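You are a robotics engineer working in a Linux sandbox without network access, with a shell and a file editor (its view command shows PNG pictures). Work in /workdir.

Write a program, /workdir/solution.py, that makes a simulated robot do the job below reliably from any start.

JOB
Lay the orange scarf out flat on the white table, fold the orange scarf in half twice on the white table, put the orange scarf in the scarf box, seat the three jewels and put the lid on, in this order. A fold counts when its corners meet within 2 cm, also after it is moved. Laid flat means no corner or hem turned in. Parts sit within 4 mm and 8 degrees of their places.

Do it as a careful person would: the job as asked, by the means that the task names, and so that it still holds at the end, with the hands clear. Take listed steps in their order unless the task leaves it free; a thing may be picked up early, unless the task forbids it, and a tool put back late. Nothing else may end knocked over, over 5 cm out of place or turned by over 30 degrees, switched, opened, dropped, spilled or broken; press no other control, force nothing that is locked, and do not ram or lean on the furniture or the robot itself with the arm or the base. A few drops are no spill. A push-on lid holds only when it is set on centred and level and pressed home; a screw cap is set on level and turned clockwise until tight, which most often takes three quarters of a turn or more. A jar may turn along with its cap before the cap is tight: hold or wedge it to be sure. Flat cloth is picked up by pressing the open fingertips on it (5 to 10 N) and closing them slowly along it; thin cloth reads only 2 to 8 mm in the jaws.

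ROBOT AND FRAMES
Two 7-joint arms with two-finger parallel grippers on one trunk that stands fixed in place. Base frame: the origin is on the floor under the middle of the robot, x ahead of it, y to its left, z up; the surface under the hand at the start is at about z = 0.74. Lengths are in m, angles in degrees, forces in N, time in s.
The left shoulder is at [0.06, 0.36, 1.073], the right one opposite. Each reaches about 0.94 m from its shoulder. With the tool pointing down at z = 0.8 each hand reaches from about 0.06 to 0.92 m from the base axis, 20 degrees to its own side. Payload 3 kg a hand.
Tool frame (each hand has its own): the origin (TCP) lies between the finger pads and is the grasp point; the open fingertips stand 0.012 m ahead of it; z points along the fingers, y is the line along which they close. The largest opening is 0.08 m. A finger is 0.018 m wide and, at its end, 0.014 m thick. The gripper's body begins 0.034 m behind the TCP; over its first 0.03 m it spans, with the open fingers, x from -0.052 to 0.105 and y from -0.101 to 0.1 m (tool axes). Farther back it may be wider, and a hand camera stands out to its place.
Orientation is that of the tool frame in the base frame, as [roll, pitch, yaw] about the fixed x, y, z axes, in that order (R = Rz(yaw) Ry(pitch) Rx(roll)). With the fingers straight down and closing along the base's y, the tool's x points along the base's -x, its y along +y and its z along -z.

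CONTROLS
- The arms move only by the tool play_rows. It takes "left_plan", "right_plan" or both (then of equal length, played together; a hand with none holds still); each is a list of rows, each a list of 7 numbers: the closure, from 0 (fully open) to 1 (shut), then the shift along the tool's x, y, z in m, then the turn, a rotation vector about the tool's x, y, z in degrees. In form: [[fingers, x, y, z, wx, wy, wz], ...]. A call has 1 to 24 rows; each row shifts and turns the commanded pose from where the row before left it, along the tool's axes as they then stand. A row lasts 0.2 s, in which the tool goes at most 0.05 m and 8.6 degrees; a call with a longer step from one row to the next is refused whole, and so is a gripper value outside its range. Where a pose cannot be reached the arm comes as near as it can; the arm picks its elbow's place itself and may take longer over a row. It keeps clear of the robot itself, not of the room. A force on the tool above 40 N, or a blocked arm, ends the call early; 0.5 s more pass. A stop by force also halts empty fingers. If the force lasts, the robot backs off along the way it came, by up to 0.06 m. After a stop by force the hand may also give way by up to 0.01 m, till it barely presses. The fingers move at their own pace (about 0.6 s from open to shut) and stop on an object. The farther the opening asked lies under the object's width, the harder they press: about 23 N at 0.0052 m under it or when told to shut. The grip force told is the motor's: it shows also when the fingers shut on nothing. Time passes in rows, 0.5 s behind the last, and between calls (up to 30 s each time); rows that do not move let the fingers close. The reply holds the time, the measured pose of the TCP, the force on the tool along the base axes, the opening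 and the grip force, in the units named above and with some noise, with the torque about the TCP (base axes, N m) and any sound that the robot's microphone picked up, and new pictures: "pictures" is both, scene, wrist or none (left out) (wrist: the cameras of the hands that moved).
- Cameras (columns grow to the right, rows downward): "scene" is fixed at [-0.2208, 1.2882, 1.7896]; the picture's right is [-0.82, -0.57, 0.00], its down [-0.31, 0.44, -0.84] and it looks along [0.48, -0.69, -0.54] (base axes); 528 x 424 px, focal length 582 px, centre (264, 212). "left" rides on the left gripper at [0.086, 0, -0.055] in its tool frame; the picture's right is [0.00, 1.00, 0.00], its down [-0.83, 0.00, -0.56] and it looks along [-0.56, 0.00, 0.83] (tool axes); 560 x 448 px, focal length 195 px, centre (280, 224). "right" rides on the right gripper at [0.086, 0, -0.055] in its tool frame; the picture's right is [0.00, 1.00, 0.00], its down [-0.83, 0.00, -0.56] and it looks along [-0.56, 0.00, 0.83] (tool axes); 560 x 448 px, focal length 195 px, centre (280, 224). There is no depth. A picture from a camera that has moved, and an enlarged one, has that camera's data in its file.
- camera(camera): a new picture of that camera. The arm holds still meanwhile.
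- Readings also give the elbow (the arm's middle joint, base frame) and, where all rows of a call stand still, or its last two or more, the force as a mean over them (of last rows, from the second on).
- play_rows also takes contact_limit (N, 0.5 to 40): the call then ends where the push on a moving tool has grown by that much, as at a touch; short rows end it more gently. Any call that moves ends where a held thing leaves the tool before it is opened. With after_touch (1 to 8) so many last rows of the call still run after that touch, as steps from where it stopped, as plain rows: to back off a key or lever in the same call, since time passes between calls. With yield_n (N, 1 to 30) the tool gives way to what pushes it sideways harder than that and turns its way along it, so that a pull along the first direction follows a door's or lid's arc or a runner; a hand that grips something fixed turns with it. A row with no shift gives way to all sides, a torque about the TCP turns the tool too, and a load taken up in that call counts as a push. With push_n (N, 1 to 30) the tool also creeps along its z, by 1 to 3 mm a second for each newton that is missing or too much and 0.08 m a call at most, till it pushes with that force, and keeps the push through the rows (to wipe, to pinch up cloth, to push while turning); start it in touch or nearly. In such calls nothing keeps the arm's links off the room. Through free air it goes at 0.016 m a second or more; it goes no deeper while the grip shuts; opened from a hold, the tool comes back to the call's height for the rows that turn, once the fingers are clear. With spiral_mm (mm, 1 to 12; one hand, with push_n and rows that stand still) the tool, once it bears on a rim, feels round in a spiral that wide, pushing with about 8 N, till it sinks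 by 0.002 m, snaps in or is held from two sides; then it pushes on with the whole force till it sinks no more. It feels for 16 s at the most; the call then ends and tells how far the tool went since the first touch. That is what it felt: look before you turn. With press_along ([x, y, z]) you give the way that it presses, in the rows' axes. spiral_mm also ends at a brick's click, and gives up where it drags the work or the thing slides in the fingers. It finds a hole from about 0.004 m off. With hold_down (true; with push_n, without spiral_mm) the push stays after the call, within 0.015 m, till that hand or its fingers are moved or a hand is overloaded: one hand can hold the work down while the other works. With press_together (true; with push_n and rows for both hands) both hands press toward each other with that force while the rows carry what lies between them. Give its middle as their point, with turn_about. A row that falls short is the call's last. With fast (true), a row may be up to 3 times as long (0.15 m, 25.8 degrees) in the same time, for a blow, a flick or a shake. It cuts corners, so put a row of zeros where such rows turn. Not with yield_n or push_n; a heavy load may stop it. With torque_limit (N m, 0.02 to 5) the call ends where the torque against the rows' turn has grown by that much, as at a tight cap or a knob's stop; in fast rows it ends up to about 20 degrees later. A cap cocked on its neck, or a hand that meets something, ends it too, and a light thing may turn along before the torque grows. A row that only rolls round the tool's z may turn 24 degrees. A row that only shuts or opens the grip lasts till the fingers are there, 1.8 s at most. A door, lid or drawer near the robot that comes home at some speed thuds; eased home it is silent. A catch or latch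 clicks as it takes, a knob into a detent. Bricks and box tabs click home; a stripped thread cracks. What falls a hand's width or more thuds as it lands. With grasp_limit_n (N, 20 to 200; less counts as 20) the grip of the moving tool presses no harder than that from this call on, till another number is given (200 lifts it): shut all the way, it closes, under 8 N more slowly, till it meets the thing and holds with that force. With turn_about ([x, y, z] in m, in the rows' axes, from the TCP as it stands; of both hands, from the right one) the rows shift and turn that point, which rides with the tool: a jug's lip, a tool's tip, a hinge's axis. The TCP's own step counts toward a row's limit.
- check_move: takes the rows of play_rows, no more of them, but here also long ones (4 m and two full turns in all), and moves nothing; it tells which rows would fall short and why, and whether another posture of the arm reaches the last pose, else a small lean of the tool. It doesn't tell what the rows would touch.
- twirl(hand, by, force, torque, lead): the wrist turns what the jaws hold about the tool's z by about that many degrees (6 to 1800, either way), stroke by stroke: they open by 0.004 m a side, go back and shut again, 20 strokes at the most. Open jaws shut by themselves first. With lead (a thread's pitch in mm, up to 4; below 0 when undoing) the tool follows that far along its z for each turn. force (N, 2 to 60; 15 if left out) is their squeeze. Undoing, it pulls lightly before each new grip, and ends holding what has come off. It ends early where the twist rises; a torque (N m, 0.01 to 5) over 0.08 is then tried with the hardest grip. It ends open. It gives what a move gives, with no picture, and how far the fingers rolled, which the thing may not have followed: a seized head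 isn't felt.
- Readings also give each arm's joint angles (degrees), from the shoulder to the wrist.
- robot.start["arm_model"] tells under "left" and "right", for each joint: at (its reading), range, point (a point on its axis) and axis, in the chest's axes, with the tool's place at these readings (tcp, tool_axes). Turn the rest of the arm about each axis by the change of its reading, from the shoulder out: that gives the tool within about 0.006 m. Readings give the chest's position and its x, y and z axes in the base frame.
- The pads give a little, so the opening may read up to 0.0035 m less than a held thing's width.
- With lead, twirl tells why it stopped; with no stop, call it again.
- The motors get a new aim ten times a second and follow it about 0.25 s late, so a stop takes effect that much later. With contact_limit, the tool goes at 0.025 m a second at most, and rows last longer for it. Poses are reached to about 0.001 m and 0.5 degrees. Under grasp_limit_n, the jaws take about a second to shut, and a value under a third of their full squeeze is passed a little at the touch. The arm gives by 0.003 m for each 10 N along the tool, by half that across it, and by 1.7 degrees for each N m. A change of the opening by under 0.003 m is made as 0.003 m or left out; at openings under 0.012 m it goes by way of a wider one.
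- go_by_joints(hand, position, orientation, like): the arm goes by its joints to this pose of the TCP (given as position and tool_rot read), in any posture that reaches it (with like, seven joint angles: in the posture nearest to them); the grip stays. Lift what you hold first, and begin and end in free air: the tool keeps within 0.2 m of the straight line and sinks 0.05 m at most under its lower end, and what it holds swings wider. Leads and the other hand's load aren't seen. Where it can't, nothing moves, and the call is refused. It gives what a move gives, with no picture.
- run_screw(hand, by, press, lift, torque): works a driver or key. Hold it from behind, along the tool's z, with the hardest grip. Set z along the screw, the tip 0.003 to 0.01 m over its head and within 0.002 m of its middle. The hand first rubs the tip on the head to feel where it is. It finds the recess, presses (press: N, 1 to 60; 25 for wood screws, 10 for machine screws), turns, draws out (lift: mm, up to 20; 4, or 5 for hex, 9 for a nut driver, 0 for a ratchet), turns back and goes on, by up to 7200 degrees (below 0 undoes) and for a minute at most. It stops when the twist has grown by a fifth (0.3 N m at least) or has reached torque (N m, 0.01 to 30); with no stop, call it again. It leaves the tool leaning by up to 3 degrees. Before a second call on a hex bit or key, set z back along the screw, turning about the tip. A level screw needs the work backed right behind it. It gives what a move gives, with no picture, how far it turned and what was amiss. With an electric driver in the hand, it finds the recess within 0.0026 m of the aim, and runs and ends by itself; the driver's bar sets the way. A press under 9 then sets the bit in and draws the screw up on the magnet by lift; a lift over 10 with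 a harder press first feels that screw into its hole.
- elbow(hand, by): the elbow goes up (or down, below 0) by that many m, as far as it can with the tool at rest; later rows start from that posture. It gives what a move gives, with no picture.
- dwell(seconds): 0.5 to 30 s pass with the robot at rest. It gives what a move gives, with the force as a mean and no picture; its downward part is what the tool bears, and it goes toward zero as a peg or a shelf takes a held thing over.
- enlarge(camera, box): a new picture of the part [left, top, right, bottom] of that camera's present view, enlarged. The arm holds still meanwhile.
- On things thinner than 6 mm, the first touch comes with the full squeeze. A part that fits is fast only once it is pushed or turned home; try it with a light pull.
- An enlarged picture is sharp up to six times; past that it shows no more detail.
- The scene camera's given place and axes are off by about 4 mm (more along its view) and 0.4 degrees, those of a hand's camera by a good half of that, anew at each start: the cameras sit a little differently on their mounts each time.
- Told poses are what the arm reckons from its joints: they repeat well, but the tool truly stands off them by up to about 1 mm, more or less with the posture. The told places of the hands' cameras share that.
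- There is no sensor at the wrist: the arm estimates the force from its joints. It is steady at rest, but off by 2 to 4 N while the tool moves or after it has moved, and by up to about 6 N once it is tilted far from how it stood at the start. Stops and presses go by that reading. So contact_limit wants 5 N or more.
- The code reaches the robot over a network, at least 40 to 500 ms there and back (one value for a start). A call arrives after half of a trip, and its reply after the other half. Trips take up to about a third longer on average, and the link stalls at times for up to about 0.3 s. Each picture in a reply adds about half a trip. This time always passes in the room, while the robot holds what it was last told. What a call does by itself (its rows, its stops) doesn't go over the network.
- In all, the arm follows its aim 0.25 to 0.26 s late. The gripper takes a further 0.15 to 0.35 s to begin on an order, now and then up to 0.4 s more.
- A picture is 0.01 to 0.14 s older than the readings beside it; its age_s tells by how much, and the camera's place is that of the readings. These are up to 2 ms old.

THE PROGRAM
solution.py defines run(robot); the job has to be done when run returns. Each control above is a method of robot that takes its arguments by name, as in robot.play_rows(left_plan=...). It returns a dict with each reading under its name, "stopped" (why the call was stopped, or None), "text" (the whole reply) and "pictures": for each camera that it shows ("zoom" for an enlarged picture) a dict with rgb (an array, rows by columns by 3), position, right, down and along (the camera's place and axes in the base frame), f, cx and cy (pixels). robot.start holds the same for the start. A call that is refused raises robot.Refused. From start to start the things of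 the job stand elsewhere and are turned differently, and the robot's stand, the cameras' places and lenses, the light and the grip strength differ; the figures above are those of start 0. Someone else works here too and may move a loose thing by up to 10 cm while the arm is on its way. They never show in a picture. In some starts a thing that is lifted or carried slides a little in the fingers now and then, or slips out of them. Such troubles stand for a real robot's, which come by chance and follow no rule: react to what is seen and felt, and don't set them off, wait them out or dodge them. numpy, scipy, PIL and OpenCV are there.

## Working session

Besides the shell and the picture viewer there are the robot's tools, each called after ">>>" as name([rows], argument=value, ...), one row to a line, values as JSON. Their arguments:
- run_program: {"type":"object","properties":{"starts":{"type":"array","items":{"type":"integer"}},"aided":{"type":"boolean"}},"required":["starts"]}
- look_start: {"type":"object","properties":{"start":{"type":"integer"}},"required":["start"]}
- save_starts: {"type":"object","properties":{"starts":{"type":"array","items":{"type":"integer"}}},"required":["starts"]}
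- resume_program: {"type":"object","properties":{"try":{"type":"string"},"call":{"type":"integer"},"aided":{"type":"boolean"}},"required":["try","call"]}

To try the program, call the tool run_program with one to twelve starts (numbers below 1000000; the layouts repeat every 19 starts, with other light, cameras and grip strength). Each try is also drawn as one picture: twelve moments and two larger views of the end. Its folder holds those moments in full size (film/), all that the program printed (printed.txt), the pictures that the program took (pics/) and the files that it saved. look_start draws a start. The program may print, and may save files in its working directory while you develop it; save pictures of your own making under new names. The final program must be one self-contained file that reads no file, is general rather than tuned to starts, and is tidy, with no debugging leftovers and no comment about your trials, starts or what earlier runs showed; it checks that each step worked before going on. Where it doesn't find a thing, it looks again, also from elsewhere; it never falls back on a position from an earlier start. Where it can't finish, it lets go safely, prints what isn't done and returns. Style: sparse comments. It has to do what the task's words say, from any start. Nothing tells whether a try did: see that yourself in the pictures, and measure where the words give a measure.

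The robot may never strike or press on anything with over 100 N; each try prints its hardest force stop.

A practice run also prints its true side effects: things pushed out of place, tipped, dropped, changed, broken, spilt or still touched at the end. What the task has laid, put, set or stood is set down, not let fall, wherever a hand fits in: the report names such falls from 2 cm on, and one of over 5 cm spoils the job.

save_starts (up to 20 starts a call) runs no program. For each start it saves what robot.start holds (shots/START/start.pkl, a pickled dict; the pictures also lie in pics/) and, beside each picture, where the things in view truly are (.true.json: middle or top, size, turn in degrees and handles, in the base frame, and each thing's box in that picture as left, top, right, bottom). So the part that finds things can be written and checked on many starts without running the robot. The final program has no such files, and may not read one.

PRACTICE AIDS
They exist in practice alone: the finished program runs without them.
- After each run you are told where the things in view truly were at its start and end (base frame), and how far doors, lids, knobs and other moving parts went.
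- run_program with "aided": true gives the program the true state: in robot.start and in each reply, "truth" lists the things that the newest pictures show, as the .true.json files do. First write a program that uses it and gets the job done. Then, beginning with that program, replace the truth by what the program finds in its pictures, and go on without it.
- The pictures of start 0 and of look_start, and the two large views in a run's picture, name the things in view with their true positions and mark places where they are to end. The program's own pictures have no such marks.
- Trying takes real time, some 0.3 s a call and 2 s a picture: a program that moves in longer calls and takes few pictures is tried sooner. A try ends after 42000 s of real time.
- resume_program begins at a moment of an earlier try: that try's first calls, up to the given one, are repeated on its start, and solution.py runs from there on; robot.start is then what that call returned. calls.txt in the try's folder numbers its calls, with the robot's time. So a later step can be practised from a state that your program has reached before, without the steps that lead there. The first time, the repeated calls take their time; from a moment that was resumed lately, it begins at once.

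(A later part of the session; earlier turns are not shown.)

```bash
cd /workdir; cat src/d_scarf.py | head -520
```

```text
# ---------------------------------------------------------------- the scarf

class Scarf:
    """Spreads, folds and packs the scarf."""

    SQUARE_ON = {'left': -90, 'right': 90}
    OVERHANG, TAB = 0.02, 0.024

    def __init__(self, rig, bench):
        self.rig, self.bench = rig, bench
        self.packed, self.misses, self.passes = False, 0, 0
        self.yaws, self.lane = self.SQUARE_ON, 0.0

    def holds(self, hand):
        return 0.0006 < self.rig.width[hand] < 0.02 and self.rig.gap[hand] < 0.001

    def outline(self, hand, x, y, z):
        """The points of the table that the scarf covers, seen from above."""
        edge = self.bench.edge
        self.rig.travel(hand, (edge + x, y), z, 0)
        grid = Frame((edge + 0.253, y)).grid((0.5, 0.8), 0.001)
        points = grid[cloth_mask(self.rig.look(hand).sample(raised(grid, TABLE + 0.002)), 0.001)]
        if len(points) < 3000:
            raise Trouble('the scarf is not where it was')
        return points

    def watch(self, y=None):
        y = self.lane if y is None else y
        self.rig.park('right')
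        for _ in range(2):
            points = self.outline('left', 0.12, max(y, -0.2), 1.13)
            y, before = points[:, 1].mean(), y
            if abs(y - before) < 0.1:
                break
        sheet = Sheet(points)
        D.cloth('watch', round(sheet.area / SCARF ** 2, 3), 'sides', (sheet.sides * 1000).astype(int), 'miss', (np.array(list(sheet.missing.values())) * 1000).astype(int), round(sheet.frame.yaw))  #D
        return sheet

    def pinch(self, spots, gap=0.044, force=7, floor=TABLE):
        """Presses open fingers on the cloth, closes them along it and lifts it a little."""
        rig = self.rig

        def height(hand, gap):
            return floor + TIP + 0.001 + (gap / 2 + 0.014) * abs(np.sin(np.radians(spots[hand].get('roll', 0))))

        rig.play({hand: dict(spot, z=max(floor + 0.1, rig.pose[hand][2] - 0.2), gap=gap) for hand, spot in spots.items()},
                 {**{hand: dict(z=height(hand, gap) + 0.015) for hand in spots}, 'step': 0.035},
                 {**{hand: dict(z=height(hand, gap)) for hand in spots}, 'step': 0.006})
        rig.play({**{hand: {} for hand in spots}, 'rows': 5}, push_n=force)
        for _ in range(4):
            rig.gap.update({hand: min(rig.width[hand], gap) for hand in spots})
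            left = max(rig.gap[hand] for hand in spots)
            shut = {hand: dict(gap=0, z=rig.pose[hand][2] + height(hand, 0) - height(hand, left)) for hand in spots}
            if not rig.play({**shut, 'rows': max(1, int(left / 0.004))}, push_n=force):
                break
        rig.play({**{hand: dict(z=floor + TIP + 0.025) for hand in spots}, 'step': 0.012}, {'rows': 2}, grasp_limit_n=200)
        rig.look(next(iter(spots)), (140, 150, 420, 374)); D.cloth('pinched', {h: rig.width[h] for h in spots})  #D
        return all(self.holds(hand) and rig.width[hand] > 0.0011 for hand in spots)

    def drop(self, *hands, gap=0.056):
        self.rig.play({hand: dict(gap=gap) for hand in hands}, {'rows': 3}, grasp_limit_n=200)
        self.rig.play({hand: dict(z=max(0.86, self.rig.pose[hand][2])) for hand in hands})

    def haul(self, *legs):
        self.rig.play(*legs)
        if not all(self.holds(hand) for hand in HANDS if hand in legs[0]):
            raise Trouble('the scarf slipped from the fingers')

    def both(self, width, x, z, step=0.045):
        """A leg for the two hands side by side, x ahead of the table's edge."""
        return {'step': step, **{hand: within_reach(hand, (self.bench.edge + x, self.lane + SIDE[hand] * width / 2), z,
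                                                    self.yaws[hand]) for hand in HANDS}}

    def slanted(self, hand, x, y, z, tilt, splay=0, lean=0, shift=0):
        """The pose with the fingertips x ahead of the table's edge and z above it, tilted away from the robot.

        With a shift, the place is that of the lower fingertip, so far from the middle of the jaws.
        """
        pose = np.array([self.bench.edge + x, y, TABLE + z, self.SQUARE_ON[hand] + SIDE[hand] * splay, lean, SIDE[hand] * tilt])
        pose[:3] += tool_axes(pose) @ (0, SIDE[hand] * shift, -TIP)
        return dict(zip(Rig.KEYS, pose))

    def grip_overhang(self, places):
        """Scoops up the hem that hangs over the table's edge with the lower fingers and shuts the jaws on it.

        Close to its shoulder or to the other hand, a hand has to be splayed for that; tells by how much.
        """
        rig, edge, tilt = self.rig, self.bench.edge, 55
        close = 0 < np.ptp(list(places.values())) < 0.25
        splay = {hand: -14 if close else np.clip(200 * (SIDE[hand] * y - edge + 0.22), 0, 30) for hand, y in places.items()}
        clear = -0.035 if len(places) == 2 else -0.045

        def leg(x, z, gap, step):
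            return {'step': step, **{hand: dict(self.slanted(hand, x - abs(splay[hand]) / 7000, y, z, tilt, splay[hand], shift=gap / 2), gap=gap)
                                     for hand, y in places.items()}}

        wide = {hand: y + SIDE[hand] * 0.05 * close for hand, y in places.items()}
        rig.play({hand: dict(xy=(edge + 0.13, y), z=0.97, yaw=self.SQUARE_ON[hand], lean=0, roll=0) for hand, y in wide.items()})
        for hand, y in wide.items():
            rig.swing(hand, [45, 25, 0, 155, -130, 45, 90], **self.slanted(hand, 0.06, y, 0.2, tilt, splay[hand]))
        rig.play(leg(-0.02, 0.04, 0.07, 0.045))
        for x in (-0.005, -0.009):
            rig.play(leg(clear, 0, 0.07, 0.03), leg(clear, -0.04, 0.07, 0.03), {'rows': 1}, leg(x, -0.04, 0.07, 0.015), {'rows': 1})
            if not rig.play(leg(x, -0.022, 0.048, 0.005), leg(x - 0.004, -0.003, 0.024, 0.005), leg(x, 0, 0.014, 0.003), {'rows': 2},
                            contact_limit=20):
                break
        D.log('joints', [np.array(rig.joints[h]).astype(int).tolist() for h in places], [D.last.get(h + '_contact_force') for h in places])  #D
        rig.play(leg(x, 0.002, 0, 0.005), {'rows': 3})
        [self.rig.look(h, (140, 150, 420, 374)) for h in places]; D.cloth('scooped', dict(self.rig.width), np.array([self.tips(h) for h in places]))  #D
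        self.haul(leg(0.002, 0.03, 0, 0.01))
        return splay

    def tips(self, hand): return self.rig.pose[hand][:3] + TIP * self.rig.axes[hand][:, 2]  #D

    def slip_out(self, hands, way):
        """Opens the slanted hands and draws them from under the cloth, the way that they lean."""
        rig = self.rig
        rig.play({hand: dict(gap=0.02) for hand in hands}, {'rows': 3}, grasp_limit_n=200)
        rig.play({'step': 0.015, **{hand: dict(xy=rig.pose[hand][:2] + 0.04 * toward(way), z=rig.pose[hand][2] + 0.005) for hand in hands}},
                 {hand: dict(z=0.85) for hand in hands},
                 {hand: dict(x=max(rig.pose[hand][0], self.bench.edge + 0.12), y=rig.pose[hand][1] + SIDE[hand] * 0.03, z=0.96)
                  for hand in hands})

    def can_pinch(self, xy, yaw):
        """Whether the left hand gets down to a place past the box, the lid and the jewels."""
        bench, hand = self.bench, Frame(xy, yaw)
        knuckles = hand.at(np.array([[-0.02], [0.02]]), np.linspace(-0.08, 0.08, 9))
        return (reaches('left', xy) and max(bench.level(hand.at(0, b)) for b in (-0.05, 0, 0.05)) < LID_TOP
                and bench.finger_room(xy, yaw, 0.06, 'scarf') > 0.003 and np.abs(bench.box.distance(knuckles, BOX_SIZE)).min() > 0.011)

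    def pick_up(self, sheet):
        """Lifts the scarf with the left hand by the sharpest tip of its outline, or else anywhere."""
        bench, points = self.bench, sheet.points
        tips = sorted(cv2.convexHull(points.astype(np.float32))[:, 0], key=lambda tip: sharpness(points, tip, 0.06))
        places = [(tip + 0.02 * inward(points, tip), nearest(heading(inward(points, tip)), -50, 180)) for tip in tips]
        places += [(xy, nearest(bench.box.yaw + turn, -60, 180))
                   for xy in sorted(points[::97], key=lambda xy: span(xy, points.mean(0))) for turn in (0, 90)]
        options = []
        for xy, yaw in places:
            if len(options) < 4 and all(span(xy, other['xy']) > 0.04 for other in options) and self.can_pinch(xy, yaw):
                options.append(dict(xy=xy, yaw=yaw))
        if not options:
            raise Trouble('no part of the scarf can be pinched')
        spot = options[self.misses % len(options)]
        D.log('tip', spot['xy'], spot['yaw'])  #D
        self.misses += 1
        if not self.pinch({'left': spot}, 0.06, floor=min(bench.level(spot['xy']), BOX_FLOOR)):
            raise Trouble('the scarf was not pinched')
        x = bench.edge + 0.15
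        self.haul({'left': dict(x=max(spot['xy'][0], x), z=0.95), 'step': 0.03}, {'left': dict(xy=(x, np.clip(spot['xy'][1], 0, 0.3)), z=1.28)})
        self.misses = 0

    def take_trailing_corner(self):
        """Trails the hanging scarf across the table; the right hand takes the corner that comes last."""
        rig, edge = self.rig, self.bench.edge

        def leg(x, y, z, step, roll=0):
            pose = within_reach('left', (edge + x, self.lane + y), z, -50)
            return {'left': dict(pose, lean=pose['lean'] + roll * 0.75, roll=pose['roll'] - roll * 0.65), 'step': step}

        def trailing():
            points = self.outline('right', 0.12, self.lane - 0.12, 1.02)
            behind = points[(points - rig.pose['left'][:2]) @ toward(50) < 0]
            if len(behind) < 500:
                raise Trouble('the trailing scarf was not seen')
            tip = behind[np.argmax(span(behind, rig.pose['left']))]
            D.cloth('trail', tip, heading(inward(points, tip)), sharpness(points, tip, 0.05))  #D
            return tip, inward(points, tip)

        y = max(-0.17, -0.22 - self.lane)
        self.haul(leg(0.05, y, 1.25, 0.048), {'rows': 2}, leg(0.11, y + 0.07, 1.11, 0.035), leg(0.33, 0.15, 0.93, 0.035),
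                  leg(0.36, 0.27, 0.85, 0.035, 18))
        tip, along = trailing()
        for height in (0.95, 1.03):
            if tip[0] < edge + 0.025:
                self.haul(leg(0.4, 0.25, height, 0.035, 18), leg(0.4, 0.3, 0.85, 0.035, 18))
                tip, along = trailing()
        for inset, roll in ((0.02, 1.5), (0.03, 0), (0.016, 3)):
            spot = within_reach('right', tip + inset * along, TABLE + TIP, max(heading(along) - 90, -75))
            if self.pinch({'right': dict(spot, roll=spot['roll'] + roll)}):
                return
            self.drop('right')
            tip, along = trailing()
        raise Trouble('the trailing corner was not pinched')

    def stretch(self, least, most, z):
        """Draws the hands apart, no farther than the scarf allows, and tells how far apart they may be."""
        self.haul(self.both(least, 0.2, z), {'rows': 2})
        taut = self.rig.play(self.both(most, 0.2, z, 0.003), contact_limit=7)
        width = span(self.rig.pose['left'], self.rig.pose['right']) - (0.02 if taut else 0)
        D.log('taut', least, most, width, dict(self.rig.width))  #D
        self.rig.play(self.both(width, 0.2, z), contact_limit=40)
        return width

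    def lay_triangle(self):
        """Lays the scarf down from its diagonal, so that a neighbour of the right hand's corner points outward."""
        self.yaws = {'left': 0, 'right': 0}
        apart = min(0.42, 1.1 * span(self.rig.pose['left'], self.rig.pose['right']))
        width = self.stretch(apart, 0.46, 1.1)
        self.haul(self.both(width, 0.38, 1.08), self.both(width, 0.3, 0.99, 0.03), self.both(width, 0.06, 0.78, 0.03))
        self.drop('left', gap=0.04)

    def take_apex(self):
        """Pinches the top layer at the triangle's tip with the left hand."""
        for lean, inset in ((12, 0.015), (8, 0.026), (15, 0.02)):
            points = self.outline('left', 0.17, self.lane + 0.1, 1.1)
            apex = points[np.argmax(points[:, 0])]
            hem = (heading(apex - self.rig.pose['right'][:2]) + heading(-inward(points, apex)) + 45) / 2
            D.cloth('apex', apex, hem, span(apex, self.rig.pose['right']), heading(inward(points, apex)), sharpness(points, apex, 0.05))  #D
            if span(apex, self.rig.pose['right']) < 0.23:
                break
            spot = within_reach('left', Frame(apex, hem).at(-inset, inset - 0.003), TABLE + TIP, hem - 90, lean)
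            if self.pinch({'left': spot}) and self.rig.width['left'] < 0.004:
                return
            self.drop('left')
        raise Trouble('the second corner was not pinched')

    def open_out(self, sheet):
        """Gets two neighbouring corners of the crumpled scarf into the hands and draws it over the edge onto the table."""
        bench = self.bench
        self.pick_up(sheet)
        if len(bench.jewels) < len(POCKETS) or bench.in_the_way():
            self.haul({'left': dict(xy=(bench.edge + 0.17, 0.45), z=1.36)})
            bench.clear_with_right()
        self.take_trailing_corner()
        self.lay_triangle()
        self.take_apex()
        self.yaws = {'left': 0, 'right': 45}
        width = self.stretch(0.25, 0.28, 1.14)
        self.haul(self.both(width, -0.03, 1.12), self.both(width, -0.03, 0.95),
                  self.both(width, 0.17, 0.79, 0.03), self.both(width, 0.355, 0.78, 0.03))
        self.drop(*HANDS)

    def slide(self, frames, spots, gap):
        """Presses on the scarf and slides it from the first frame through the others.

        Each hand's spot is its place and its yaw in those frames, and its lean.
        """
        rig = self.rig
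        first, *stages = [{hand: dict(xy=frame.at(a, b), yaw=frame.yaw + yaw, lean=lean) for hand, (a, b, yaw, lean) in spots.items()}
                          for frame in frames]
        rig.play({hand: dict(first[hand], z=0.84, roll=0, gap=gap) for hand in spots},
                 {**{hand: dict(z=TABLE + TIP + 0.02) for hand in spots}, 'step': 0.035},
                 {**{hand: dict(z=TABLE + TIP + 0.004) for hand in spots}, 'step': 0.006})
        rig.play({**{hand: {} for hand in spots}, 'rows': 5}, push_n=5)
        rig.play(*[{**stage, 'step': 0.012} for stage in stages], {'rows': 1}, push_n=5)
        rig.play({hand: dict(z=0.9) for hand in spots})
        sheet = self.watch()
        D.cloth('slid', frames[-1].xy)  #D
        return sheet

    def slide_to_edge(self, sheet):
        """Slides the spread scarf till its near hem hangs over the table's edge."""
        left, right = sheet.tip[Sheet.NEAR_LEFT], sheet.tip[Sheet.NEAR_RIGHT]
        hem = Frame((left + right) / 2, heading(left - right) - 90)
        spots = {hand: (0.048, SIDE[hand] * (span(left, right) / 2 - 0.035), self.SQUARE_ON[hand], 0) for hand in HANDS}
        return self.slide([hem, Frame((self.bench.edge - self.OVERHANG, self.lane))], spots, 0.004)

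    def turn_to_edge(self, sheet):
        """Turns the halved scarf so that its hems lie on the left, and slides its end over the table's edge."""
        edge = self.bench.edge
        turned = Frame((edge + 0.18, self.lane - np.clip(self.lane, -0.02, 0.02)), 90)
        end = Frame((edge - self.OVERHANG + sheet.sides[::2].mean() / 2, self.lane - np.clip(self.lane, -0.11, 0.11)), 90)
        spots = {'left': (0, 0.12, -90, 15), 'right': (0, -0.12, 90, 0)}
        return self.slide(Frame(sheet.middle, sheet.frame.yaw).turning_to(turned) + [end], spots, OPEN)

    def corners_to_edge(self, sheet):
        """Turns the folded scarf so that its four corners point at the robot, and slides them over the table's edge."""
        edge, diagonal = self.bench.edge, sheet.tip[Sheet.FAR_LEFT] - sheet.middle
        y = self.lane - np.clip(self.lane, -0.07, 0.07)
        frames = Frame(sheet.middle, heading(diagonal)).turning_to(Frame((edge + 0.135, y), 180))
        return self.slide(frames + [Frame((edge - 0.03 + np.linalg.norm(diagonal), y), 180)], {'left': (0.02, 0, -180, 0)}, OPEN)

    def near_corners(self, sheet, margin):
        """Where along the table's edge the hands have to grip the overhanging corners."""
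        ys = sheet.points[sheet.points[:, 0] < self.bench.edge + 0.015, 1]
        if len(ys) < 500:
            raise Trouble('the scarf does not reach over the edge')
        return dict(zip(HANDS, np.percentile(ys, (99.8, 0.2)) + (-margin, margin)))

    def far_corner(self, hand, guess):
        """The far corner on a hand's side, as its camera sees it."""
        grid = Frame(guess).grid((0.16, 0.14), 0.001)
        view = self.rig.look(hand, around=raised(guess, TABLE), radius=0.09)
        points = grid[cloth_mask(view.sample(raised(grid, TABLE + 0.002)), 0.001)]
        if len(points) < 500:
            raise Trouble('a far corner of the scarf was not seen')
        out = points @ (1, SIDE[hand])
        tip = points[out > out.max() - 0.003].mean(0)
        close = points[span(points, tip) < 0.03]
        square = np.array([np.percentile(close[:, 0], 99), SIDE[hand] * np.percentile(SIDE[hand] * close[:, 1], 99)])
        D.cloth('far', hand, tip, square)  #D
        return (tip + square) / 2

    def lay_again(self, sheet):
        """Lets the scarf hang from its near corners, held flat, and lays it down again toward the robot."""
        places = self.near_corners(self.slide_to_edge(sheet), 0.012)
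        splay = self.grip_overhang(places)

        def leg(x, z, step=0.045):
            return {'step': step, **{hand: self.slanted(hand, x, y, z, 35, splay[hand]) for hand, y in places.items()}}

        far = min(0.48, 0.87 - self.bench.edge)
        self.haul(leg(0.07, 0.13), leg(0.22, 0.38), leg(far, 0.35), {'rows': 3})
        D.cloth('hung')  #D
        self.haul(leg(far - 0.08, 0.29, 0.03), leg(0.12, 0.05, 0.03), leg(0.05, 0.02, 0.02))
        self.slip_out(HANDS, 180)

    def lay_flat(self, sheet):
        """Works on the scarf till it lies flat in the work area."""
        fresh = True
        for _ in range(8):
            if sheet.matches((SCARF, SCARF), 0.01 + 0.001 * min(self.passes, 5)):
                return sheet
            if sheet.has_near_hem(0.05 if fresh else 0.025):
                self.lay_again(sheet)
                self.passes, fresh = self.passes + 1, False
            else:
                self.open_out(sheet)
                fresh = True
            sheet = self.watch()
        raise Trouble('the scarf did not come to lie flat')

    def fold(self, sheet, margin):
        """Takes the overhanging near corners and lays them on the far ones."""
        rig, edge = self.rig, self.bench.edge
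        places = self.near_corners(sheet, margin)
        splay = self.grip_overhang(places)
        start = {hand: np.array([0.44, y]) for hand, y in places.items()}

        def leg(spots, z, tilt, step=0.025, part=0):
            return {'step': step, **{hand: self.slanted(hand, x - edge, y, z, tilt, (1 - part) * splay[hand], -part * min(0.8 * splay[hand], 15))
                                     for hand, (x, y) in spots.items()}}

        def arc(part):
            middle, across = (far['left'] + far['right']) / 2, far['left'] - far['right']
            half = span(*start.values()) / 2
            half += np.clip(np.linalg.norm(across) / 2 - margin - half, -0.003, 0.001)
            end = Frame(middle, heading(across) - 90)
            spots = {hand: start[hand] + part * (end.at(-self.TAB, SIDE[hand] * half) - start[hand]) for hand in HANDS}
            return leg(spots, 0.16 - 0.138 * part + 0.02 * np.sin(np.pi * part), 35 - 65 * part, 0.02, part)

        self.haul(leg(start, 0.12, 45), leg(start, 0.215, 40), leg(start, 0.16, 35), {'rows': 1})
        D.log('top', [np.array(rig.joints[h]).astype(int).tolist() for h in HANDS])  #D
        far = {hand: self.far_corner(hand, np.array([0.62, y])) for hand, y in places.items()}
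        self.haul(arc(0.2), arc(0.4), arc(0.6), {'rows': 1})
        far = {hand: self.far_corner(hand, far[hand]) for hand in HANDS}
        self.haul(arc(0.8), arc(1.0), {'rows': 2})
        [self.rig.look(h, FULL) for h in HANDS]; D.cloth('placed', np.array([self.tips(h) for h in HANDS]), [np.array(rig.joints[h]).astype(int).tolist() for h in HANDS])  #D
        self.slip_out(HANDS, 0)

    def pack(self, sheet):
        """Lifts the folded scarf by its four overhanging corners and lays it down along a diagonal of the box."""
        edge, box = self.bench.edge, self.bench.box
        y = np.mean(list(self.near_corners(sheet, 0).values()))
        self.grip_overhang({'left': y})
        inside = box.at(*INSIDE)
        way = nearest(box.yaw + 45, 180 + heading(inside - shoulder('left')), 90)

        def leg(ahead, z, step=0.02):
            x, y = inside + ahead * toward(way)
            return {'left': self.slanted('left', x - edge, y, z, 27, way - 180), 'step': step}

        D.log('way', way, inside, box.yaw)  #D
        self.haul({'left': self.slanted('left', 0.05, y, 0.14, 45), 'step': 0.025},
                  {'left': self.slanted('left', 0.13, y, 0.31, 30), 'step': 0.03}, leg(-0.13, 0.31, 0.035), {'rows': 4})
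        self.rig.look('left', FULL); D.cloth('hung', np.array(self.rig.joints['left']).astype(int))  #D
        self.haul(leg(-0.125, 0.235), leg(-0.06, 0.175), leg(0.01, 0.11), leg(0.055, 0.07), leg(0.085, 0.052, 0.012), {'rows': 2})
        self.rig.look('left', FULL); D.cloth('in', self.tips('left'))  #D
        self.slip_out(['left'], way)

    def lies_in_box(self):
        """Whether the scarf lies wholly within the walls of the box and is still a square."""
        bench = self.bench
        bench.box, view = bench.measure('left', bench.box, BOX_SIZE, BOX_TOP, nearest(bench.box.yaw, 0, 90))
        grid = bench.box.grid((0.4, 0.45), 0.001)
        points = grid[cloth_mask(view.sample(raised(grid, BOX_FLOOR + 0.008)), 0.001)]
        if len(points) < 3000:
            return False
        outside = Frame(bench.box.at(*INSIDE), bench.box.yaw).distance(points, INSIDE_SIZE) > 0.016
        sheet = Sheet(points)
        D.cloth('packed', len(points), outside.sum(), bench.box.local(points).min(0), bench.box.local(points).max(0), (sheet.sides * 1000).astype(int), (np.array(list(sheet.missing.values())) * 1000).astype(int))  #D
        return outside.sum() < 60 and sheet.matches((SCARF / 2, SCARF / 2), 0.04)

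    def fold_and_pack(self):
        bench = self.bench
        bench.clear_with_left()
        self.lane = bench.work.xy[1]
        sheet = self.lay_flat(self.watch(bench.cloth[:, 1].mean() if len(bench.cloth) else None))
        for bring_to_edge, margin, size in ((self.slide_to_edge, 0.012, (SCARF / 2, SCARF)), (self.turn_to_edge, 0.015, (SCARF / 2, SCARF / 2))):
            self.fold(bring_to_edge(sheet), margin)
            sheet = self.watch()
            if not sheet.matches(size, 0.03):
                raise Trouble('the fold is not true')
        self.pack(self.corners_to_edge(sheet))
        if not self.lies_in_box():
            raise Trouble('the scarf does not lie well in the box')
        self.packed = True
        bench.cloth = bench.cloth[:0]

    def let_go(self):
        """Lowers the scarf onto the work area if a hand has it."""
        rig, bench = self.rig, self.bench
        hands = [hand for hand in HANDS if self.holds(hand) and hand not in bench.held]
        if len(hands) == 2:
            rig.play({hand: dict(x=max(rig.pose[hand][0], bench.edge + 0.1), z=max(rig.pose[hand][2], 0.84)) for hand in hands},
                     contact_limit=40)
            rig.play({hands.pop(): dict(gap=0.03)}, {'rows': 3}, grasp_limit_n=200)
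        for hand in hands:
            x, y, z = rig.pose[hand][:3]
            aloft = z > 0.79 or x < bench.edge + 0.03
            if aloft:
                rig.play({hand: dict(x=np.clip(x, bench.edge + 0.1, 0.6), z=max(z, 0.84))}, contact_limit=40)
            bench.let_go(OTHER[hand])
            rig.park(OTHER[hand])
            if aloft:
                yaw = rig.pose[hand][3]
                upright = {} if rig.twisted(hand) else dict(yaw=nearest(yaw, easy_yaw(hand, bench.work.xy), 180), lean=0, roll=0)
                rig.play({hand: dict(z=max(z, 1.22 if upright else 1.0))},
                         {hand: dict(upright, xy=bench.work.at(-0.07, -0.05 * SIDE[hand]))},
                         {hand: dict(xy=bench.work.at(-0.05, 0.08 * SIDE[hand]), z=0.785 if upright else 0.82), 'step': 0.03})
            self.drop(hand, gap=0.03)


def let_go(bench, scarf):
    """Empties both hands as gently as it can."""
    for step in (scarf.let_go, lambda: bench.let_go('left'), lambda: bench.let_go('right'), lambda: bench.rig.park(*HANDS)):
        for _ in range(3):
            try:
                step()
                break
            except Trouble as trouble:
                print(f'While letting go: {trouble}.')


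def run(robot):
    rig = Rig(robot)
    bench = Bench(rig)
    scarf = Scarf(rig, bench)
    for _ in range(14):
        try:
            bench.prepare()
            if not scarf.packed:
                scarf.fold_and_pack()
            for name in POCKETS:
                if name not in bench.seated:
                    bench.seat(name)
            bench.close_box()
            break
        except SystemExit: return  #D
        except Trouble as trouble:
            print(f'Trying again: {trouble}.')
            D.trouble(trouble, rig)  #D
            let_go(bench, scarf)
    try:
        rig.park(*HANDS)
    except Trouble as trouble:
        print(f'While taking the hands away: {trouble}.')
    undone = ['folding and packing the scarf'] * (not scarf.packed)
    undone += [f'seating the {name}' for name in POCKETS if name not in bench.seated] + ['putting the lid on'] * (not bench.closed)
    print(f'Not done: {", ".join(undone)}.' if undone else 'Done.')
_run = run  #D
def run(robot):  #D
    try: _run(robot)  #D
    except SystemExit: pass  #D
    except Exception: import traceback; D.log('CRASH', traceback.format_exc())  #D
```

```bash
cd /workdir; cat src/a_base.py src/dev.py
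```

```text
"""Lays the scarf flat, folds it twice, packs it with the three jewels and closes the box."""
import cv2
import numpy as np
from scipy import ndimage
from scipy.optimize import least_squares
from scipy.spatial import cKDTree
from scipy.spatial.transform import Rotation
from scipy.stats import theilslopes

HANDS = ('left', 'right')
SIDE = {'left': 1, 'right': -1}
OTHER = {'left': 'right', 'right': 'left'}
OPEN = 0.08
TIP = 0.012
CAMERA_OFFSET = 0.086
REACH = 0.785
WIDE, FULL = (105, 0, 455, 280), (0, 0, 560, 448)
CARRY = 0.062

TABLE = 0.74
TABLE_SIZE = (0.51, 1.28)
SCARF = 0.35
BOX_SIZE, BOX_TOP = np.array([0.222, 0.278]), TABLE + 0.046
LID_SIZE, LID_TOP, RIBBON = np.array([0.231, 0.287]), TABLE + 0.020, 0.0225
INSERT_TOP = TABLE + 0.029
INSIDE, INSIDE_SIZE, BOX_FLOOR = (0.0, -0.028), (0.212, 0.212), TABLE + 0.004
POCKETS = {'ring': (-0.068, 0.108), 'round brooch': (0.0, 0.108), 'square brooch': (0.068, 0.108)}
WIDTH = {'ring': 0.029, 'round brooch': 0.040, 'square brooch': 0.028, 'lid': 0.025}
HEIGHT = {'ring': 0.024, 'round brooch': 0.018, 'square brooch': 0.017, 'lid': 0.043}
DEPTH = {'ring': 0.013, 'round brooch': 0.008, 'square brooch': 0.008, 'lid': 0.018}


class Trouble(Exception):
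    """A step did not work out."""


# ---------------------------------------------------------------- geometry

def unit(v):
    return np.asarray(v, float) / np.linalg.norm(v)


def heading(v):
    return float(np.degrees(np.arctan2(v[1], v[0])))


def toward(yaw):
    return np.array([np.cos(np.radians(yaw)), np.sin(np.radians(yaw))])


def span(p, q):
    return np.linalg.norm(np.asarray(p)[..., :2] - np.asarray(q)[..., :2], axis=-1)


def nearest(angle, to, period=360):
    return to + (angle - to + period / 2) % period - period / 2


def raised(xy, z):
    xy = np.asarray(xy, float)
    return np.concatenate([xy, np.broadcast_to(z, xy.shape[:-1])[..., None]], -1)


def shoulder(hand):
    return np.array([0.06, 0.36 * SIDE[hand]])


def reaches(hand, xy, beyond=0.0):
    """Whether a hand gets to a place on the table with its fingers down; tilted, it gets a little beyond."""
    return span(xy, shoulder(hand)) < REACH + beyond


def easy_yaw(hand, xy):
    """The yaw at which the wrist is in the middle of its range."""
    return heading(np.asarray(xy)[:2] - shoulder(hand)) - 45 * SIDE[hand]


def tool_axes(pose):
    return Rotation.from_euler('ZXY', [pose[3], pose[5], 180 - pose[4]], degrees=True).as_matrix()


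def within_reach(hand, xy, z, yaw, lean=0.0):
    """A pose whose fingers point outward just as far as the arm needs to get there."""
    away = toward(heading(np.asarray(xy) - shoulder(hand)) - yaw)
    for tilt in range(0, 44, 2):
        pose = np.array([*xy, z, yaw, lean + tilt * away[0], tilt * away[1]])
        fingers = tool_axes(pose)[:, 2]
        wrist = pose[:3] - 0.21 * fingers - raised(shoulder(hand), 1.073)
        if np.hypot(wrist @ fingers, np.linalg.norm(np.cross(wrist, fingers)) - 0.088) < 0.7:
            break
    return dict(xy=xy, z=z, yaw=yaw, lean=pose[4], roll=pose[5])


class Frame:
    """A place and a turn on the table."""

    def __init__(self, xy, yaw=0.0):
        self.xy, self.yaw = np.array(xy[:2], float), float(yaw)
        self.axes = np.array([toward(yaw), toward(yaw + 90)])

    def at(self, a, b):
        return self.xy + np.stack(np.broadcast_arrays(a, b), -1) @ self.axes

    def local(self, points):
        return (np.asarray(points)[..., :2] - self.xy) @ self.axes.T

    def distance(self, points, size):
        beyond = np.abs(self.local(points)) - np.asarray(size) / 2
        return np.linalg.norm(np.maximum(beyond, 0), axis=-1) + np.minimum(beyond.max(-1), 0)

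    def turning_to(self, other):
        """Frames that lead to the other one; they shift in the first half of the turn."""
        return [Frame(self.xy + min(2 * part, 1) * (other.xy - self.xy), self.yaw + part * (other.yaw - self.yaw))
                for part in np.linspace(0, 1, 2 + int(abs(other.yaw - self.yaw) / 7.5))]

    def border(self, size):
        along, end = np.linspace(-0.5, 0.5, 25), np.full(25, 0.5)
        return self.at(np.r_[along, along, end, -end] * size[0], np.r_[end, -end, along, along] * size[1])

    def grid(self, size, step):
        a, b = (np.arange(-s / 2, s / 2, step) + step / 2 for s in size)
        return self.at(a[:, None], b[None, :])


def rectangle(points, yaw=None):
    """The smallest rectangle round the points: its first axis is the one nearest yaw, or the short one."""
    centre, size, angle = cv2.minAreaRect((points * 1000).astype(np.float32))
    size = np.array(size) / 1000
    swap = size[0] > size[1] if yaw is None else abs(nearest(angle, yaw, 180) - yaw) > 45
    if swap:
        size, angle = size[::-1], angle + 90
    return Frame(np.array(centre) / 1000, nearest(angle, yaw or 0, 180)), size


# ---------------------------------------------------------------- vision

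class View:
    """A picture with its camera, and with the table's colour made neutral."""

    def __init__(self, picture, white, mount):
        self.rgb = cv2.GaussianBlur((picture['rgb'] / white).astype(np.float32), (0, 0), 0.7)
        self.focal = picture['f']
        self.centre = np.array([picture['cx'], picture['cy']]) - 0.5
        self.told = (np.array(picture['position'], float),
                     np.array([picture['right'], picture['down'], picture['along']], float).T)
        self.set_mount(mount)

    def set_mount(self, mount):
        origin, axes = self.told
        self.origin = origin + axes @ mount[:3]
        self.axes = axes @ Rotation.from_rotvec(mount[3:]).as_matrix()

    def pixel(self, points):
        local = (points - self.origin) @ self.axes
        return self.centre + self.focal * local[..., :2] / np.maximum(local[..., 2:], 1e-4)

    def ray(self, pixels):
        return raised((pixels - self.centre) / self.focal, 1.0) @ self.axes.T

    def on_level(self, pixels, z):
        ray = self.ray(pixels)
        return self.origin[:2] + ray[..., :2] * ((z - self.origin[2]) / ray[..., 2])[..., None]

    def sample(self, points):
        """The colours at a grid of points; black where they are out of view."""
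        pixels = np.clip(self.pixel(points), -9, 9999).astype(np.float32)
        return cv2.remap(self.rgb, pixels[..., 0], pixels[..., 1], cv2.INTER_LINEAR)


def table_white(picture):
    """The colour cast of a picture from above, read off the table top."""
    view = View(picture, np.ones(3), np.zeros(6))
    pixels = view.sample(raised(Frame((0.63, 0.7 * view.origin[1])).grid((0.38, 0.6), 0.002), TABLE)).reshape(-1, 3)
    bright = pixels[pixels[:, 1] > 0.66 * np.percentile(pixels[:, 1], 70)]
    pale = bright[(bright.min(1) > 0.64 * bright.max(1)) & (bright.max(1) < 252)]
    return np.median(pale / pale[:, :1], 0)


class Colours:
    """Colour classes of a white-balanced picture."""

    def __init__(self, rgb):
        red, green, blue = np.moveaxis(rgb + 2.0, -1, 0)
        self.seen = rgb.sum(-1) > 0
        self.warmth = warmth = 1 - blue / red
        hue = (green - blue) / np.maximum(red - blue, 1)
        lit = red > 22
        yellow = np.interp(red, (235, 254), (0.57, 0.67))  # overexposed orange looks yellower
        self.orange = lit & (warmth > 0.4) & (hue > 0.3) & (hue < yellow)
        self.bleached = (red > 248) & (warmth > 0.28) & (hue > 0.3) & (hue < 0.8)
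        self.gold = lit & (warmth > 0.42) & (hue >= yellow + 0.02) & (hue < 0.9)
        self.red = lit & (green < 0.82 * red) & (abs(blue - green) < 0.22 * (red - green))
        self.pink = (red > 130) & (green > 0.6 * red) & (green < 0.88 * red) & (blue > green)
        self.teal = (green > 1.4 * red) & (green > 45)
        self.purple = (green < 0.8 * red) & (blue - green > 0.35 * (red - green))
        self.warm = (warmth > 0.15) & (hue > 0.25) & (hue < 0.9)


def disc(radius):
    return cv2.getStructuringElement(cv2.MORPH_ELLIPSE, (2 * max(1, round(radius)) + 1,) * 2)


def morph(mask, operation, radius):
    return cv2.morphologyEx(mask.astype(np.uint8), operation, disc(radius)).astype(bool)


def blobs(mask, least):
    """The connected parts of a mask that have at least so many cells, the largest first."""
    labels, _ = ndimage.label(mask)
    sizes = np.bincount(labels.ravel())[1:]
    return [labels == i + 1 for i in np.argsort(-sizes) if sizes[i] >= least]


def convex(mask):
    hull = cv2.convexHull(cv2.findNonZero(mask.astype(np.uint8)))
    return cv2.fillConvexPoly(np.zeros(mask.shape, np.uint8), hull, 1).astype(bool)


def cloth_mask(rgb, step):
    colours = Colours(rgb)
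    core = morph(colours.orange | colours.bleached, cv2.MORPH_OPEN, 0.002 / step)
    parts = blobs(morph(core, cv2.MORPH_CLOSE, 0.009 / step), 4e-4 / step ** 2)
    body = max(parts, key=lambda part: (part & colours.orange).sum(), default=np.zeros_like(core))
    if (body & colours.orange).sum() < 3e-4 / step ** 2:
        return np.zeros_like(core)
    fringe = morph(body, cv2.MORPH_DILATE, 0.012 / step) & colours.warm
    jewel = morph(colours.gold & (colours.warmth > 0.5) & ~colours.bleached, cv2.MORPH_OPEN, 0.001 / step)
    mask = morph((body & core) | (fringe & ~jewel), cv2.MORPH_OPEN, 0.001 / step)
    return ndimage.binary_fill_holes(blobs(morph(mask, cv2.MORPH_CLOSE, 0.008 / step), 1)[0])


def table_border(view, frame, width, depth):
    """How far along the frame's first axis the bright table top begins."""
    grid = frame.grid((depth, width), 0.001)
    rgb = view.sample(raised(grid, TABLE))
    light = rgb.min(-1)
    rise = np.where((rgb[6:, :, 0] > 0) & (rgb[:-6, :, 0] > 0), light[6:] - light[:-6], 0)
    profile = np.median(rise, 1)
    if profile.max() < 20:
        raise Trouble('the edge of the table was not seen')
    return frame.local(grid[3:-3, 0][profile > 0.7 * profile.max()])[:, 0].mean()


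def rim_pixels(view, frame, size, top, reach):
    """Pixels on the outline of a purple cuboid, with the side and the height of each."""
    found = []
    blur = 14
    step = 2.5 * np.linalg.norm(raised(frame.xy, top) - view.origin) / view.focal / (blur - 2)
    inward = np.arange(reach + blur * step, -reach - blur * step, -step)
    for axis in (0, 1):
        for sign in (-1, 1):
            wall_shows = sign * frame.local(view.origin)[axis] > size[axis] / 2
            z = TABLE if wall_shows else top
            across = sign * (size[axis] / 2 + inward)[None, :]
            along = np.linspace(-0.42, 0.42, 28)[:, None] * size[1 - axis]
            points = raised(frame.at(*((across, along) if axis == 0 else (along, across))), z)
            rgb = view.sample(points)
            colours = Colours(rgb)
            for line, green, purple, seen in zip(points, rgb[..., 1], colours.purple, colours.seen):
                first = np.argmax(purple)
                if not blur < first < len(line) - blur or not seen[first - blur:first + blur + 1].all():
                    continue
                drop = np.maximum(-np.diff(green[first - blur:first + blur + 1]), 0) ** 2
                if green[first - blur] > 1.3 * green[first + blur]:
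                    edge = first - blur + 0.5 + drop @ np.arange(len(drop)) / drop.sum()
                    found.append([*view.pixel(line[0] + edge * (line[1] - line[0])), z, axis, sign])
    return np.array(found).reshape(-1, 5)


def rim_errors(view, rim, frame, size):
    axis = rim[:, 3].astype(int)
    local = frame.local(view.on_level(rim[:, :2], rim[:, 2]))
    return rim[:, 4] * local[np.arange(len(rim)), axis] - size[axis] / 2


def fit_cuboid(view, frame, size, top):
    """Refines the place of the box or the lid on its outline; None if the outline does not fit."""
    for reach in (0.04, 0.015, 0.008):
        rim = rim_pixels(view, frame, size, top, reach)
        if min((rim[:, 3] == axis).sum() for axis in (0, 1)) < 16:
            return None
        fit = least_squares(lambda v: rim_errors(view, rim, Frame(v, v[2]), size), [*frame.xy, frame.yaw],
                            loss='soft_l1', f_scale=0.002, x_scale=[1, 1, 400])
        frame = Frame(fit.x, fit.x[2])
    return frame if np.median(np.abs(fit.fun)) < 0.004 and len(rim) > 50 else None


def find_cuboids(view, area):
    """The box and the lid among the purple things on the table."""
    step, found = 0.003, {}
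    grid = area.grid(TABLE_SIZE, step)
    purple = Colours(view.sample(raised(grid, TABLE + 0.03))).purple
    purple = sum(blobs(purple, 12), np.zeros_like(purple))
    for group in blobs(morph(purple, cv2.MORPH_DILATE, 0.03 / step), 0.02 / step ** 2):
        blob = group & purple
        frame, size = rectangle(grid[blob])
        if np.abs(size - LID_SIZE).max() > 0.05:
            continue
        solid = blob.sum() * step ** 2 > 0.55 * size.prod()
        frame = fit_cuboid(view, frame, *((LID_SIZE, LID_TOP) if solid else (BOX_SIZE, BOX_TOP)))
        if frame:
            found['lid' if solid else 'box'] = frame
    return found


def turned_to_insert(view, box):
    """The box's frame with its second axis toward the insert."""
    def warmth(end):
        strip = Frame(box.at(0, end * 0.1), box.yaw).grid((0.16, 0.04), 0.003)
        colours = Colours(view.sample(raised(strip, INSERT_TOP)))
        return np.median(colours.warmth[~colours.purple])
    return box if warmth(1) > warmth(-1) else Frame(box.xy, box.yaw + 180)


def find_jewels(view, grid, step, floor=TABLE, allowed=True):
    """The jewels that show on a grid over the table, as the points that each covers."""
    colours = Colours(view.sample(raised(grid, floor + 0.016)))
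    found = {}

    def take(name, mask, least, most):
        mask = mask & allowed
        for group in blobs(morph(mask, cv2.MORPH_DILATE, 0.004 / step), least / step ** 2):
            blob = convex(group & mask)
            if least < blob.sum() * step ** 2 < most and (group & mask).sum() > 0.2 * blob.sum():
                found[name] = grid[blob]
                return

    red = morph((colours.red | colours.pink) & allowed, cv2.MORPH_OPEN, 0.002 / step)
    cloth = morph(colours.orange, cv2.MORPH_OPEN, 0.004 / step)
    take('round brooch', morph(colours.teal, cv2.MORPH_OPEN, 0.002 / step), 3e-4, 16e-4)
    take('square brooch', red, 2e-4, 9e-4)
    take('ring', colours.gold & ~morph(red, cv2.MORPH_DILATE, 0.016 / step) & ~morph(cloth, cv2.MORPH_CLOSE, 0.008 / step),
         3.5e-4, 16e-4)
    return found


def sharpness(points, tip, radius):
    """The share of a disc round the tip that the cloth covers: a quarter at a flat corner."""
    return (span(points, tip) < radius).sum() * 1e-6 / (np.pi * radius ** 2)


def inward(points, tip):
    return unit(points[span(points, tip) < 0.05].mean(0) - tip)


class Sheet:
    """The scarf from above: its points a millimetre apart, and the four straight sides that fit its outline."""

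    CORNERS = NEAR_LEFT, NEAR_RIGHT, FAR_RIGHT, FAR_LEFT = (-1, 1), (-1, -1), (1, -1), (1, 1)

    def __init__(self, points):
        self.points = points
        self.frame, self.size = rectangle(points, 0)
        self.area = len(points) * 1e-6
        local = self.frame.local(points)
        sides = {(axis, sign): self.fit_side(local, axis, sign) for axis in (0, 1) for sign in (-1, 1)}
        self.corner, self.tip, self.missing = {}, {}, {}
        for key in self.CORNERS:
            (a, b), (c, d) = sides[0, key[0]], sides[1, key[1]]
            self.corner[key] = self.frame.at(*np.linalg.lstsq([[1, -a], [-c, 1]], [b, d], rcond=None)[0])
            self.tip[key] = points[np.argmax(local @ key)]
            self.missing[key] = span(points, self.corner[key]).min()
        self.middle = np.mean(list(self.corner.values()), 0)
        self.sides = np.array([span(self.corner[key], self.corner[self.CORNERS[i - 3]]) for i, key in enumerate(self.CORNERS)])

    def fit_side(self, local, axis, sign):
        places = np.linspace(-0.38, 0.38, 15) * self.size[1 - axis]
        outmost = [sign * (sign * local[np.abs(local[:, 1 - axis] - place) < 0.002, axis]).max(initial=-1) for place in places]
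        return theilslopes(outmost, places)[:2]

    def midway(self, axis, sign, inset):
        """The point halfway along one of the sides, so far inside it."""
        local = self.frame.local(self.points)
        out, along = local[:, axis] * sign, local[:, 1 - axis]
        strip = along[np.abs(out - out.max() + 0.05) < 0.015]
        half = (strip.min() + strip.max()) / 2
        depth = sign * (out[np.abs(along - half) < 0.01].max(initial=0) - inset)
        return self.frame.at(*((depth, half) if axis == 0 else (half, depth)))

    def matches(self, size, slack):
        """Whether the near, right, far and left side are as long as those of a rectangle, with all its corners there."""
        return (np.abs(self.sides - np.tile(size[::-1], 2)).max() < slack and max(self.missing.values()) < slack
                and self.area > (1 - 3 * slack) * np.prod(size))

    def has_near_hem(self, slack):
        ends = self.tip[self.NEAR_LEFT], self.tip[self.NEAR_RIGHT]
        return (self.area > 0.6 * SCARF ** 2 and -slack < span(*ends) - SCARF < 0.02 and abs(heading(ends[0] - ends[1]) - 90) < 25
                and cKDTree(self.points[::7]).query(np.linspace(*ends, 30))[0].max() < 0.015)


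import os, pickle, sys, time  #D
class Dev:  #D
    def __init__(s):  #D
        s.truth, s.t, s.pics, s.cap = {}, 0, [], 150  #D
        try: s.start = int(os.getcwd().split('start')[-1])  #D
        except ValueError: s.start = 0  #D
        s.var = s.start // 19; s.tab = 0.024; s.t0 = time.time()  #D
    def log(s, *a):  #D
        f = lambda v: np.round(v, 4).tolist() if isinstance(v, (np.ndarray, float, np.floating)) else v  #D
        print(f'{s.t:5.0f}|{(time.time() - s.t0) / 60:.0f}', *map(f, a), file=open('log.txt', 'a'))  #D
    def reply(s, r):  #D
        s.t = r.get('clock', s.t); s.last = r  #D
        if time.time() - s.t0 > s.cap * 60: s.cap = 1e9; s.log('CAP'); raise SystemExit  #D
        if r.get('truth'): s.truth = {**s.truth, **{t['name']: t for t in r['truth']}}  #D
        ex = [x[:170] for x in r.get('text', '').split('\n') if not x.startswith(('left_', 'right_', 'chest', 'clock', 'left joints allow', 'right joints allow', 'stops so far')) and 'changed by as much as was asked' not in x]  #D
        if ex and s.t and 'zoom' not in r.get('pictures', {}): s.log('   TEXT', ex)  #D
    def picture(s, r, hand, rig):  #D
        s.reply(r)  #D
        s.pics.append(dict(pic=r['pictures']['zoom'], tag=sys._getframe(2).f_code.co_name, hand=hand, t=s.t, truth=s.truth, pose=dict(rig.pose), mount=rig.mount[hand], white=rig.white.get(hand)))  #D
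        pickle.dump(s.pics[-1], open('log.pkl', 'ab'))  #D
    def cloth(s, tag, *a):  #D
        t = s.truth.get('orange scarf', {}); c = np.array(t.get('own_corners', [[0, 0, 0]] * 4))  #D
        d = sorted(int(1000 * np.linalg.norm(c[i] - c[j])) for i in range(4) for j in range(i))  #D
        s.log(tag, *a, 'T', str(t.get('own_corners')).replace(' ', '').replace('0.', '.'), t.get('lies_open'), 'd', str(d).replace(' ', ''))  #D
    def trouble(s, trouble, rig):  #D
        import traceback; s.log('TROUBLE', trouble, [f.name for f in traceback.extract_tb(sys.exc_info()[2])], {h: p.round(3).tolist() for h, p in rig.pose.items()}, rig.width)  #D
    def true(s, name):  #D
        t = s.truth.get({'ring': 'scarf ring', 'box': 'scarf box', 'lid': 'scarf box lid'}.get(name, name), {})  #D
        return t.get('centre'), t.get('yaw'), t.get('tilt')  #D
D = Dev()  #D
def print(*a, _p=print, **k):  #D
    _p(*a, **{'file': open('log.txt', 'a'), **k})  #D
```

```bash
cd /workdir; cat src/b_rig.py
```

```text
# ---------------------------------------------------------------- arms

class Rig:
    """Moves the hands and takes pictures.

    A pose is x, y, z, yaw, lean, roll and the gap of the jaws. With the three angles at zero the
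    fingers point down and the camera is on the robot's side; lean tips the hand over its camera.
    """

    KEYS = ('x', 'y', 'z', 'yaw', 'lean', 'roll', 'gap')

    def __init__(self, robot):
        self.robot = robot
        self.pose, self.axes, self.width, self.joints, self.white = {}, {}, {}, {}, {}
        self.mount = {hand: np.zeros(6) for hand in HANDS}
        self.read(robot.start)
        if not self.pose: self.read(robot.dwell(seconds=0.5))  #D
        self.gap = dict(self.width)
        self.gap = {h: 0 if w < 0.01 else w for h, w in self.width.items()}  #D

    def read(self, reply):
        D.reply(reply)  #D
        for hand in HANDS:
            if hand + '_position' not in reply: continue  #D
            position = np.array(reply[hand + '_position'], float)
            turn = Rotation.from_euler('xyz', reply[hand + '_tool_rot'], degrees=True)
            yaw, roll, pitch = turn.as_euler('ZXY', degrees=True)
            before = self.pose[hand][3] if hand in self.pose else easy_yaw(hand, position)
            self.pose[hand] = np.array([*position, nearest(yaw, before), 180 - pitch % 360, roll])
            self.axes[hand] = turn.as_matrix()
            self.width[hand], self.joints[hand] = reply[hand + '_grip_width'], reply[hand + '_joint angles']
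        return reply

    def changed(self, pose, target):
        pose = pose.copy()
        for key, value in target.items():
            pose[slice(2) if key == 'xy' else self.KEYS.index(key)] = value
        return pose

    def plan(self, legs):
        hands = [hand for hand in HANDS if any(hand in leg for leg in legs)]
        now = {hand: np.append(self.pose[hand], self.gap[hand]) for hand in hands}
        axes = dict(self.axes)
        rows, poses = {hand: [] for hand in hands}, {hand: [] for hand in hands}
        for leg in legs:
            change, count = {}, leg.get('rows', 1)
            for hand in hands:
                change[hand] = move = self.changed(now[hand], leg.get(hand, {})) - now[hand]
                count = max(count, np.linalg.norm(move[:3]) / leg.get('step', 0.048),
                            np.hypot(abs(move[3]) + abs(move[5]), move[4]) / 8.3)
            count = int(np.ceil(count - 1e-6))
            for hand in hands:
                for _ in range(count):
                    now[hand] = now[hand] + change[hand] / count
                    turned = tool_axes(now[hand])
                    shift = axes[hand].T @ change[hand][:3] / count
                    turn = Rotation.from_matrix(axes[hand].T @ turned).as_rotvec(degrees=True)
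                    rows[hand].append([float(v) for v in (np.clip(1 - now[hand][6] / OPEN, 0, 1), *shift, *turn)])
                    poses[hand].append(now[hand])
                    axes[hand] = turned
        return rows, poses

    def send(self, rows, goals, **options):
        try:
            reply = self.robot.play_rows(**{f'{hand}_plan': plan for hand, plan in rows.items()}, **options)
        except self.robot.Refused as refusal:
            raise Trouble(f'a move was refused ({refusal})') from refusal
        for hand, goal in goals.items():
            self.pose[hand][3] = (self.pose[hand][3] + goal[3]) / 2  # the yaw is counted on through a half turn
            self.gap[hand] = round(max(goal[6], 0.0), 5)
        return self.read(reply)['stopped']

    def off_by(self, goals):
        errors = np.abs([self.pose[hand] - goal[:6] for hand, goal in goals.items()])
        return max(errors[:, :3].max(), errors[:, 3:].max() / 400)

    def play(self, *legs, **options):
        """Plays legs of the form {hand: {key: value}, 'step': m a row, 'rows': at least so many}.

        With options a stop is an outcome and is returned; without, a stop or a missed pose is a Trouble.
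        """
        rows, poses = self.plan(legs)
        total = len(next(iter(rows.values())))
        for first in range(0, total, 24):
            last = min(first + 24, total) - 1
            goals = {hand: poses[hand][last] for hand in rows}
            stopped = self.send({hand: plan[first:last + 1] for hand, plan in rows.items()}, goals, **options)
            if not stopped and 'push_n' not in options and 0.008 < self.off_by(goals) < 0.04:
                rest, _ = self.plan([{hand: dict(zip(self.KEYS, goal)) for hand, goal in goals.items()}])
                stopped = self.send(rest, goals, **options)
            if stopped and options:
                return stopped
            if stopped:
                raise Trouble(stopped)
            if 'push_n' not in options and self.off_by(goals) > 0.012:
                raise Trouble('a hand did not reach its pose')
        return None

    def go(self, hand, **target):
        self.play({hand: target})

    def rise(self, hand, z):
        if self.pose[hand][2] < z - 0.005:
            self.go(hand, z=z)

    def swing(self, hand, like, **target):
        """Takes a hand by its joints through the air to a pose, in the posture nearest the given one."""
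        goal = self.changed(np.append(self.pose[hand], self.gap[hand]), target)
        turn = Rotation.from_matrix(tool_axes(goal)).as_euler('xyz', degrees=True)
        before = self.joints[hand]  #D
        try:
            reply = self.robot.go_by_joints(hand=hand, position=goal[:3].tolist(), orientation=turn.tolist(),
                                            like=[float(angle) for angle in like])
        except self.robot.Refused as refusal:
            raise Trouble(f'the {hand} arm could not change its posture ({refusal})') from refusal
        self.pose[hand][3] = goal[3]
        if self.read(reply)['stopped']:
            raise Trouble(reply['stopped'])
        D.log('swing', hand, np.array(before).astype(int), np.array(self.joints[hand]).astype(int))  #D

    def twisted(self, hand):
        """Whether the elbow has swung far round or the wrist has flipped over."""
        joints = self.joints[hand]
        return abs(joints[0] + SIDE[hand] * heading(self.pose[hand][:2] - shoulder(hand))) > 70 or abs(joints[4]) > 80

    def untwist(self, hand):
        """Brings an arm with an empty hand back to its ordinary posture, high over the table's edge."""
        if not self.twisted(hand):
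            return
        x, y, z = self.pose[hand][:3]
        try:
            self.play(*[{hand: leg} for leg in (dict(z=0.87), dict(x=max(x, 0.5), z=0.96)) if leg['z'] > z] or [{hand: {}}])
        except Trouble:
            if self.pose[hand][2] < 0.87:
                raise
        self.swing(hand, [0, 0, 0, 140, 0, 55, 0], xy=(0.52, 0.34 * SIDE[hand]), z=1.05, yaw=0, lean=0, roll=0)

    def travel(self, hand, xy, z, yaw, gap=OPEN):
        """Takes an empty hand over the things on the table to a pose."""
        self.untwist(hand)
        legs = [{hand: dict(z=0.87)}] if self.pose[hand][2] < 0.86 else []
        self.play(*legs, {hand: dict(within_reach(hand, xy, z, yaw), gap=gap)})

    def park(self, *hands):
        for hand in hands:
            self.untwist(hand)
        goal = {hand: dict(xy=(0.36, 0.6 * SIDE[hand]), z=1.05, yaw=0, lean=0, roll=0, gap=OPEN) for hand in hands
                if span(self.pose[hand], (0.36, 0.6 * SIDE[hand])) > 0.02}
        low = {hand: dict(z=0.9) for hand in goal if self.pose[hand][2] < 0.87}
        if goal:
            self.play(*([low] if low else []), goal)

    def look(self, hand, box=WIDE, around=None, radius=0.0):
        """An enlarged picture of a part of the hand camera's view, or of a ball round a point."""
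        if around is not None:
            local = self.axes[hand].T @ (around - self.pose[hand][:3]) - (CAMERA_OFFSET, 0, -0.055)
            right, down, along = local[1], local @ (-0.83, 0, -0.56), local @ (-0.56, 0, 0.83)
            half = np.clip(230 * radius / along, 40, 224) * np.array([1.25, 1.0])
            middle = np.clip(np.array([280, 224]) + 195 * np.array([right, down]) / along, half, (560, 448) - half)
            box = (*(middle - half), *(middle + half))
        picture = self.robot.enlarge(camera=hand, box=[int(v) for v in box])
        D.picture(picture, hand, self)  #D
        picture = picture['pictures']['zoom']
        if hand not in self.white:
            self.white[hand] = table_white(picture)
        return View(picture, self.white[hand], self.mount[hand])
```

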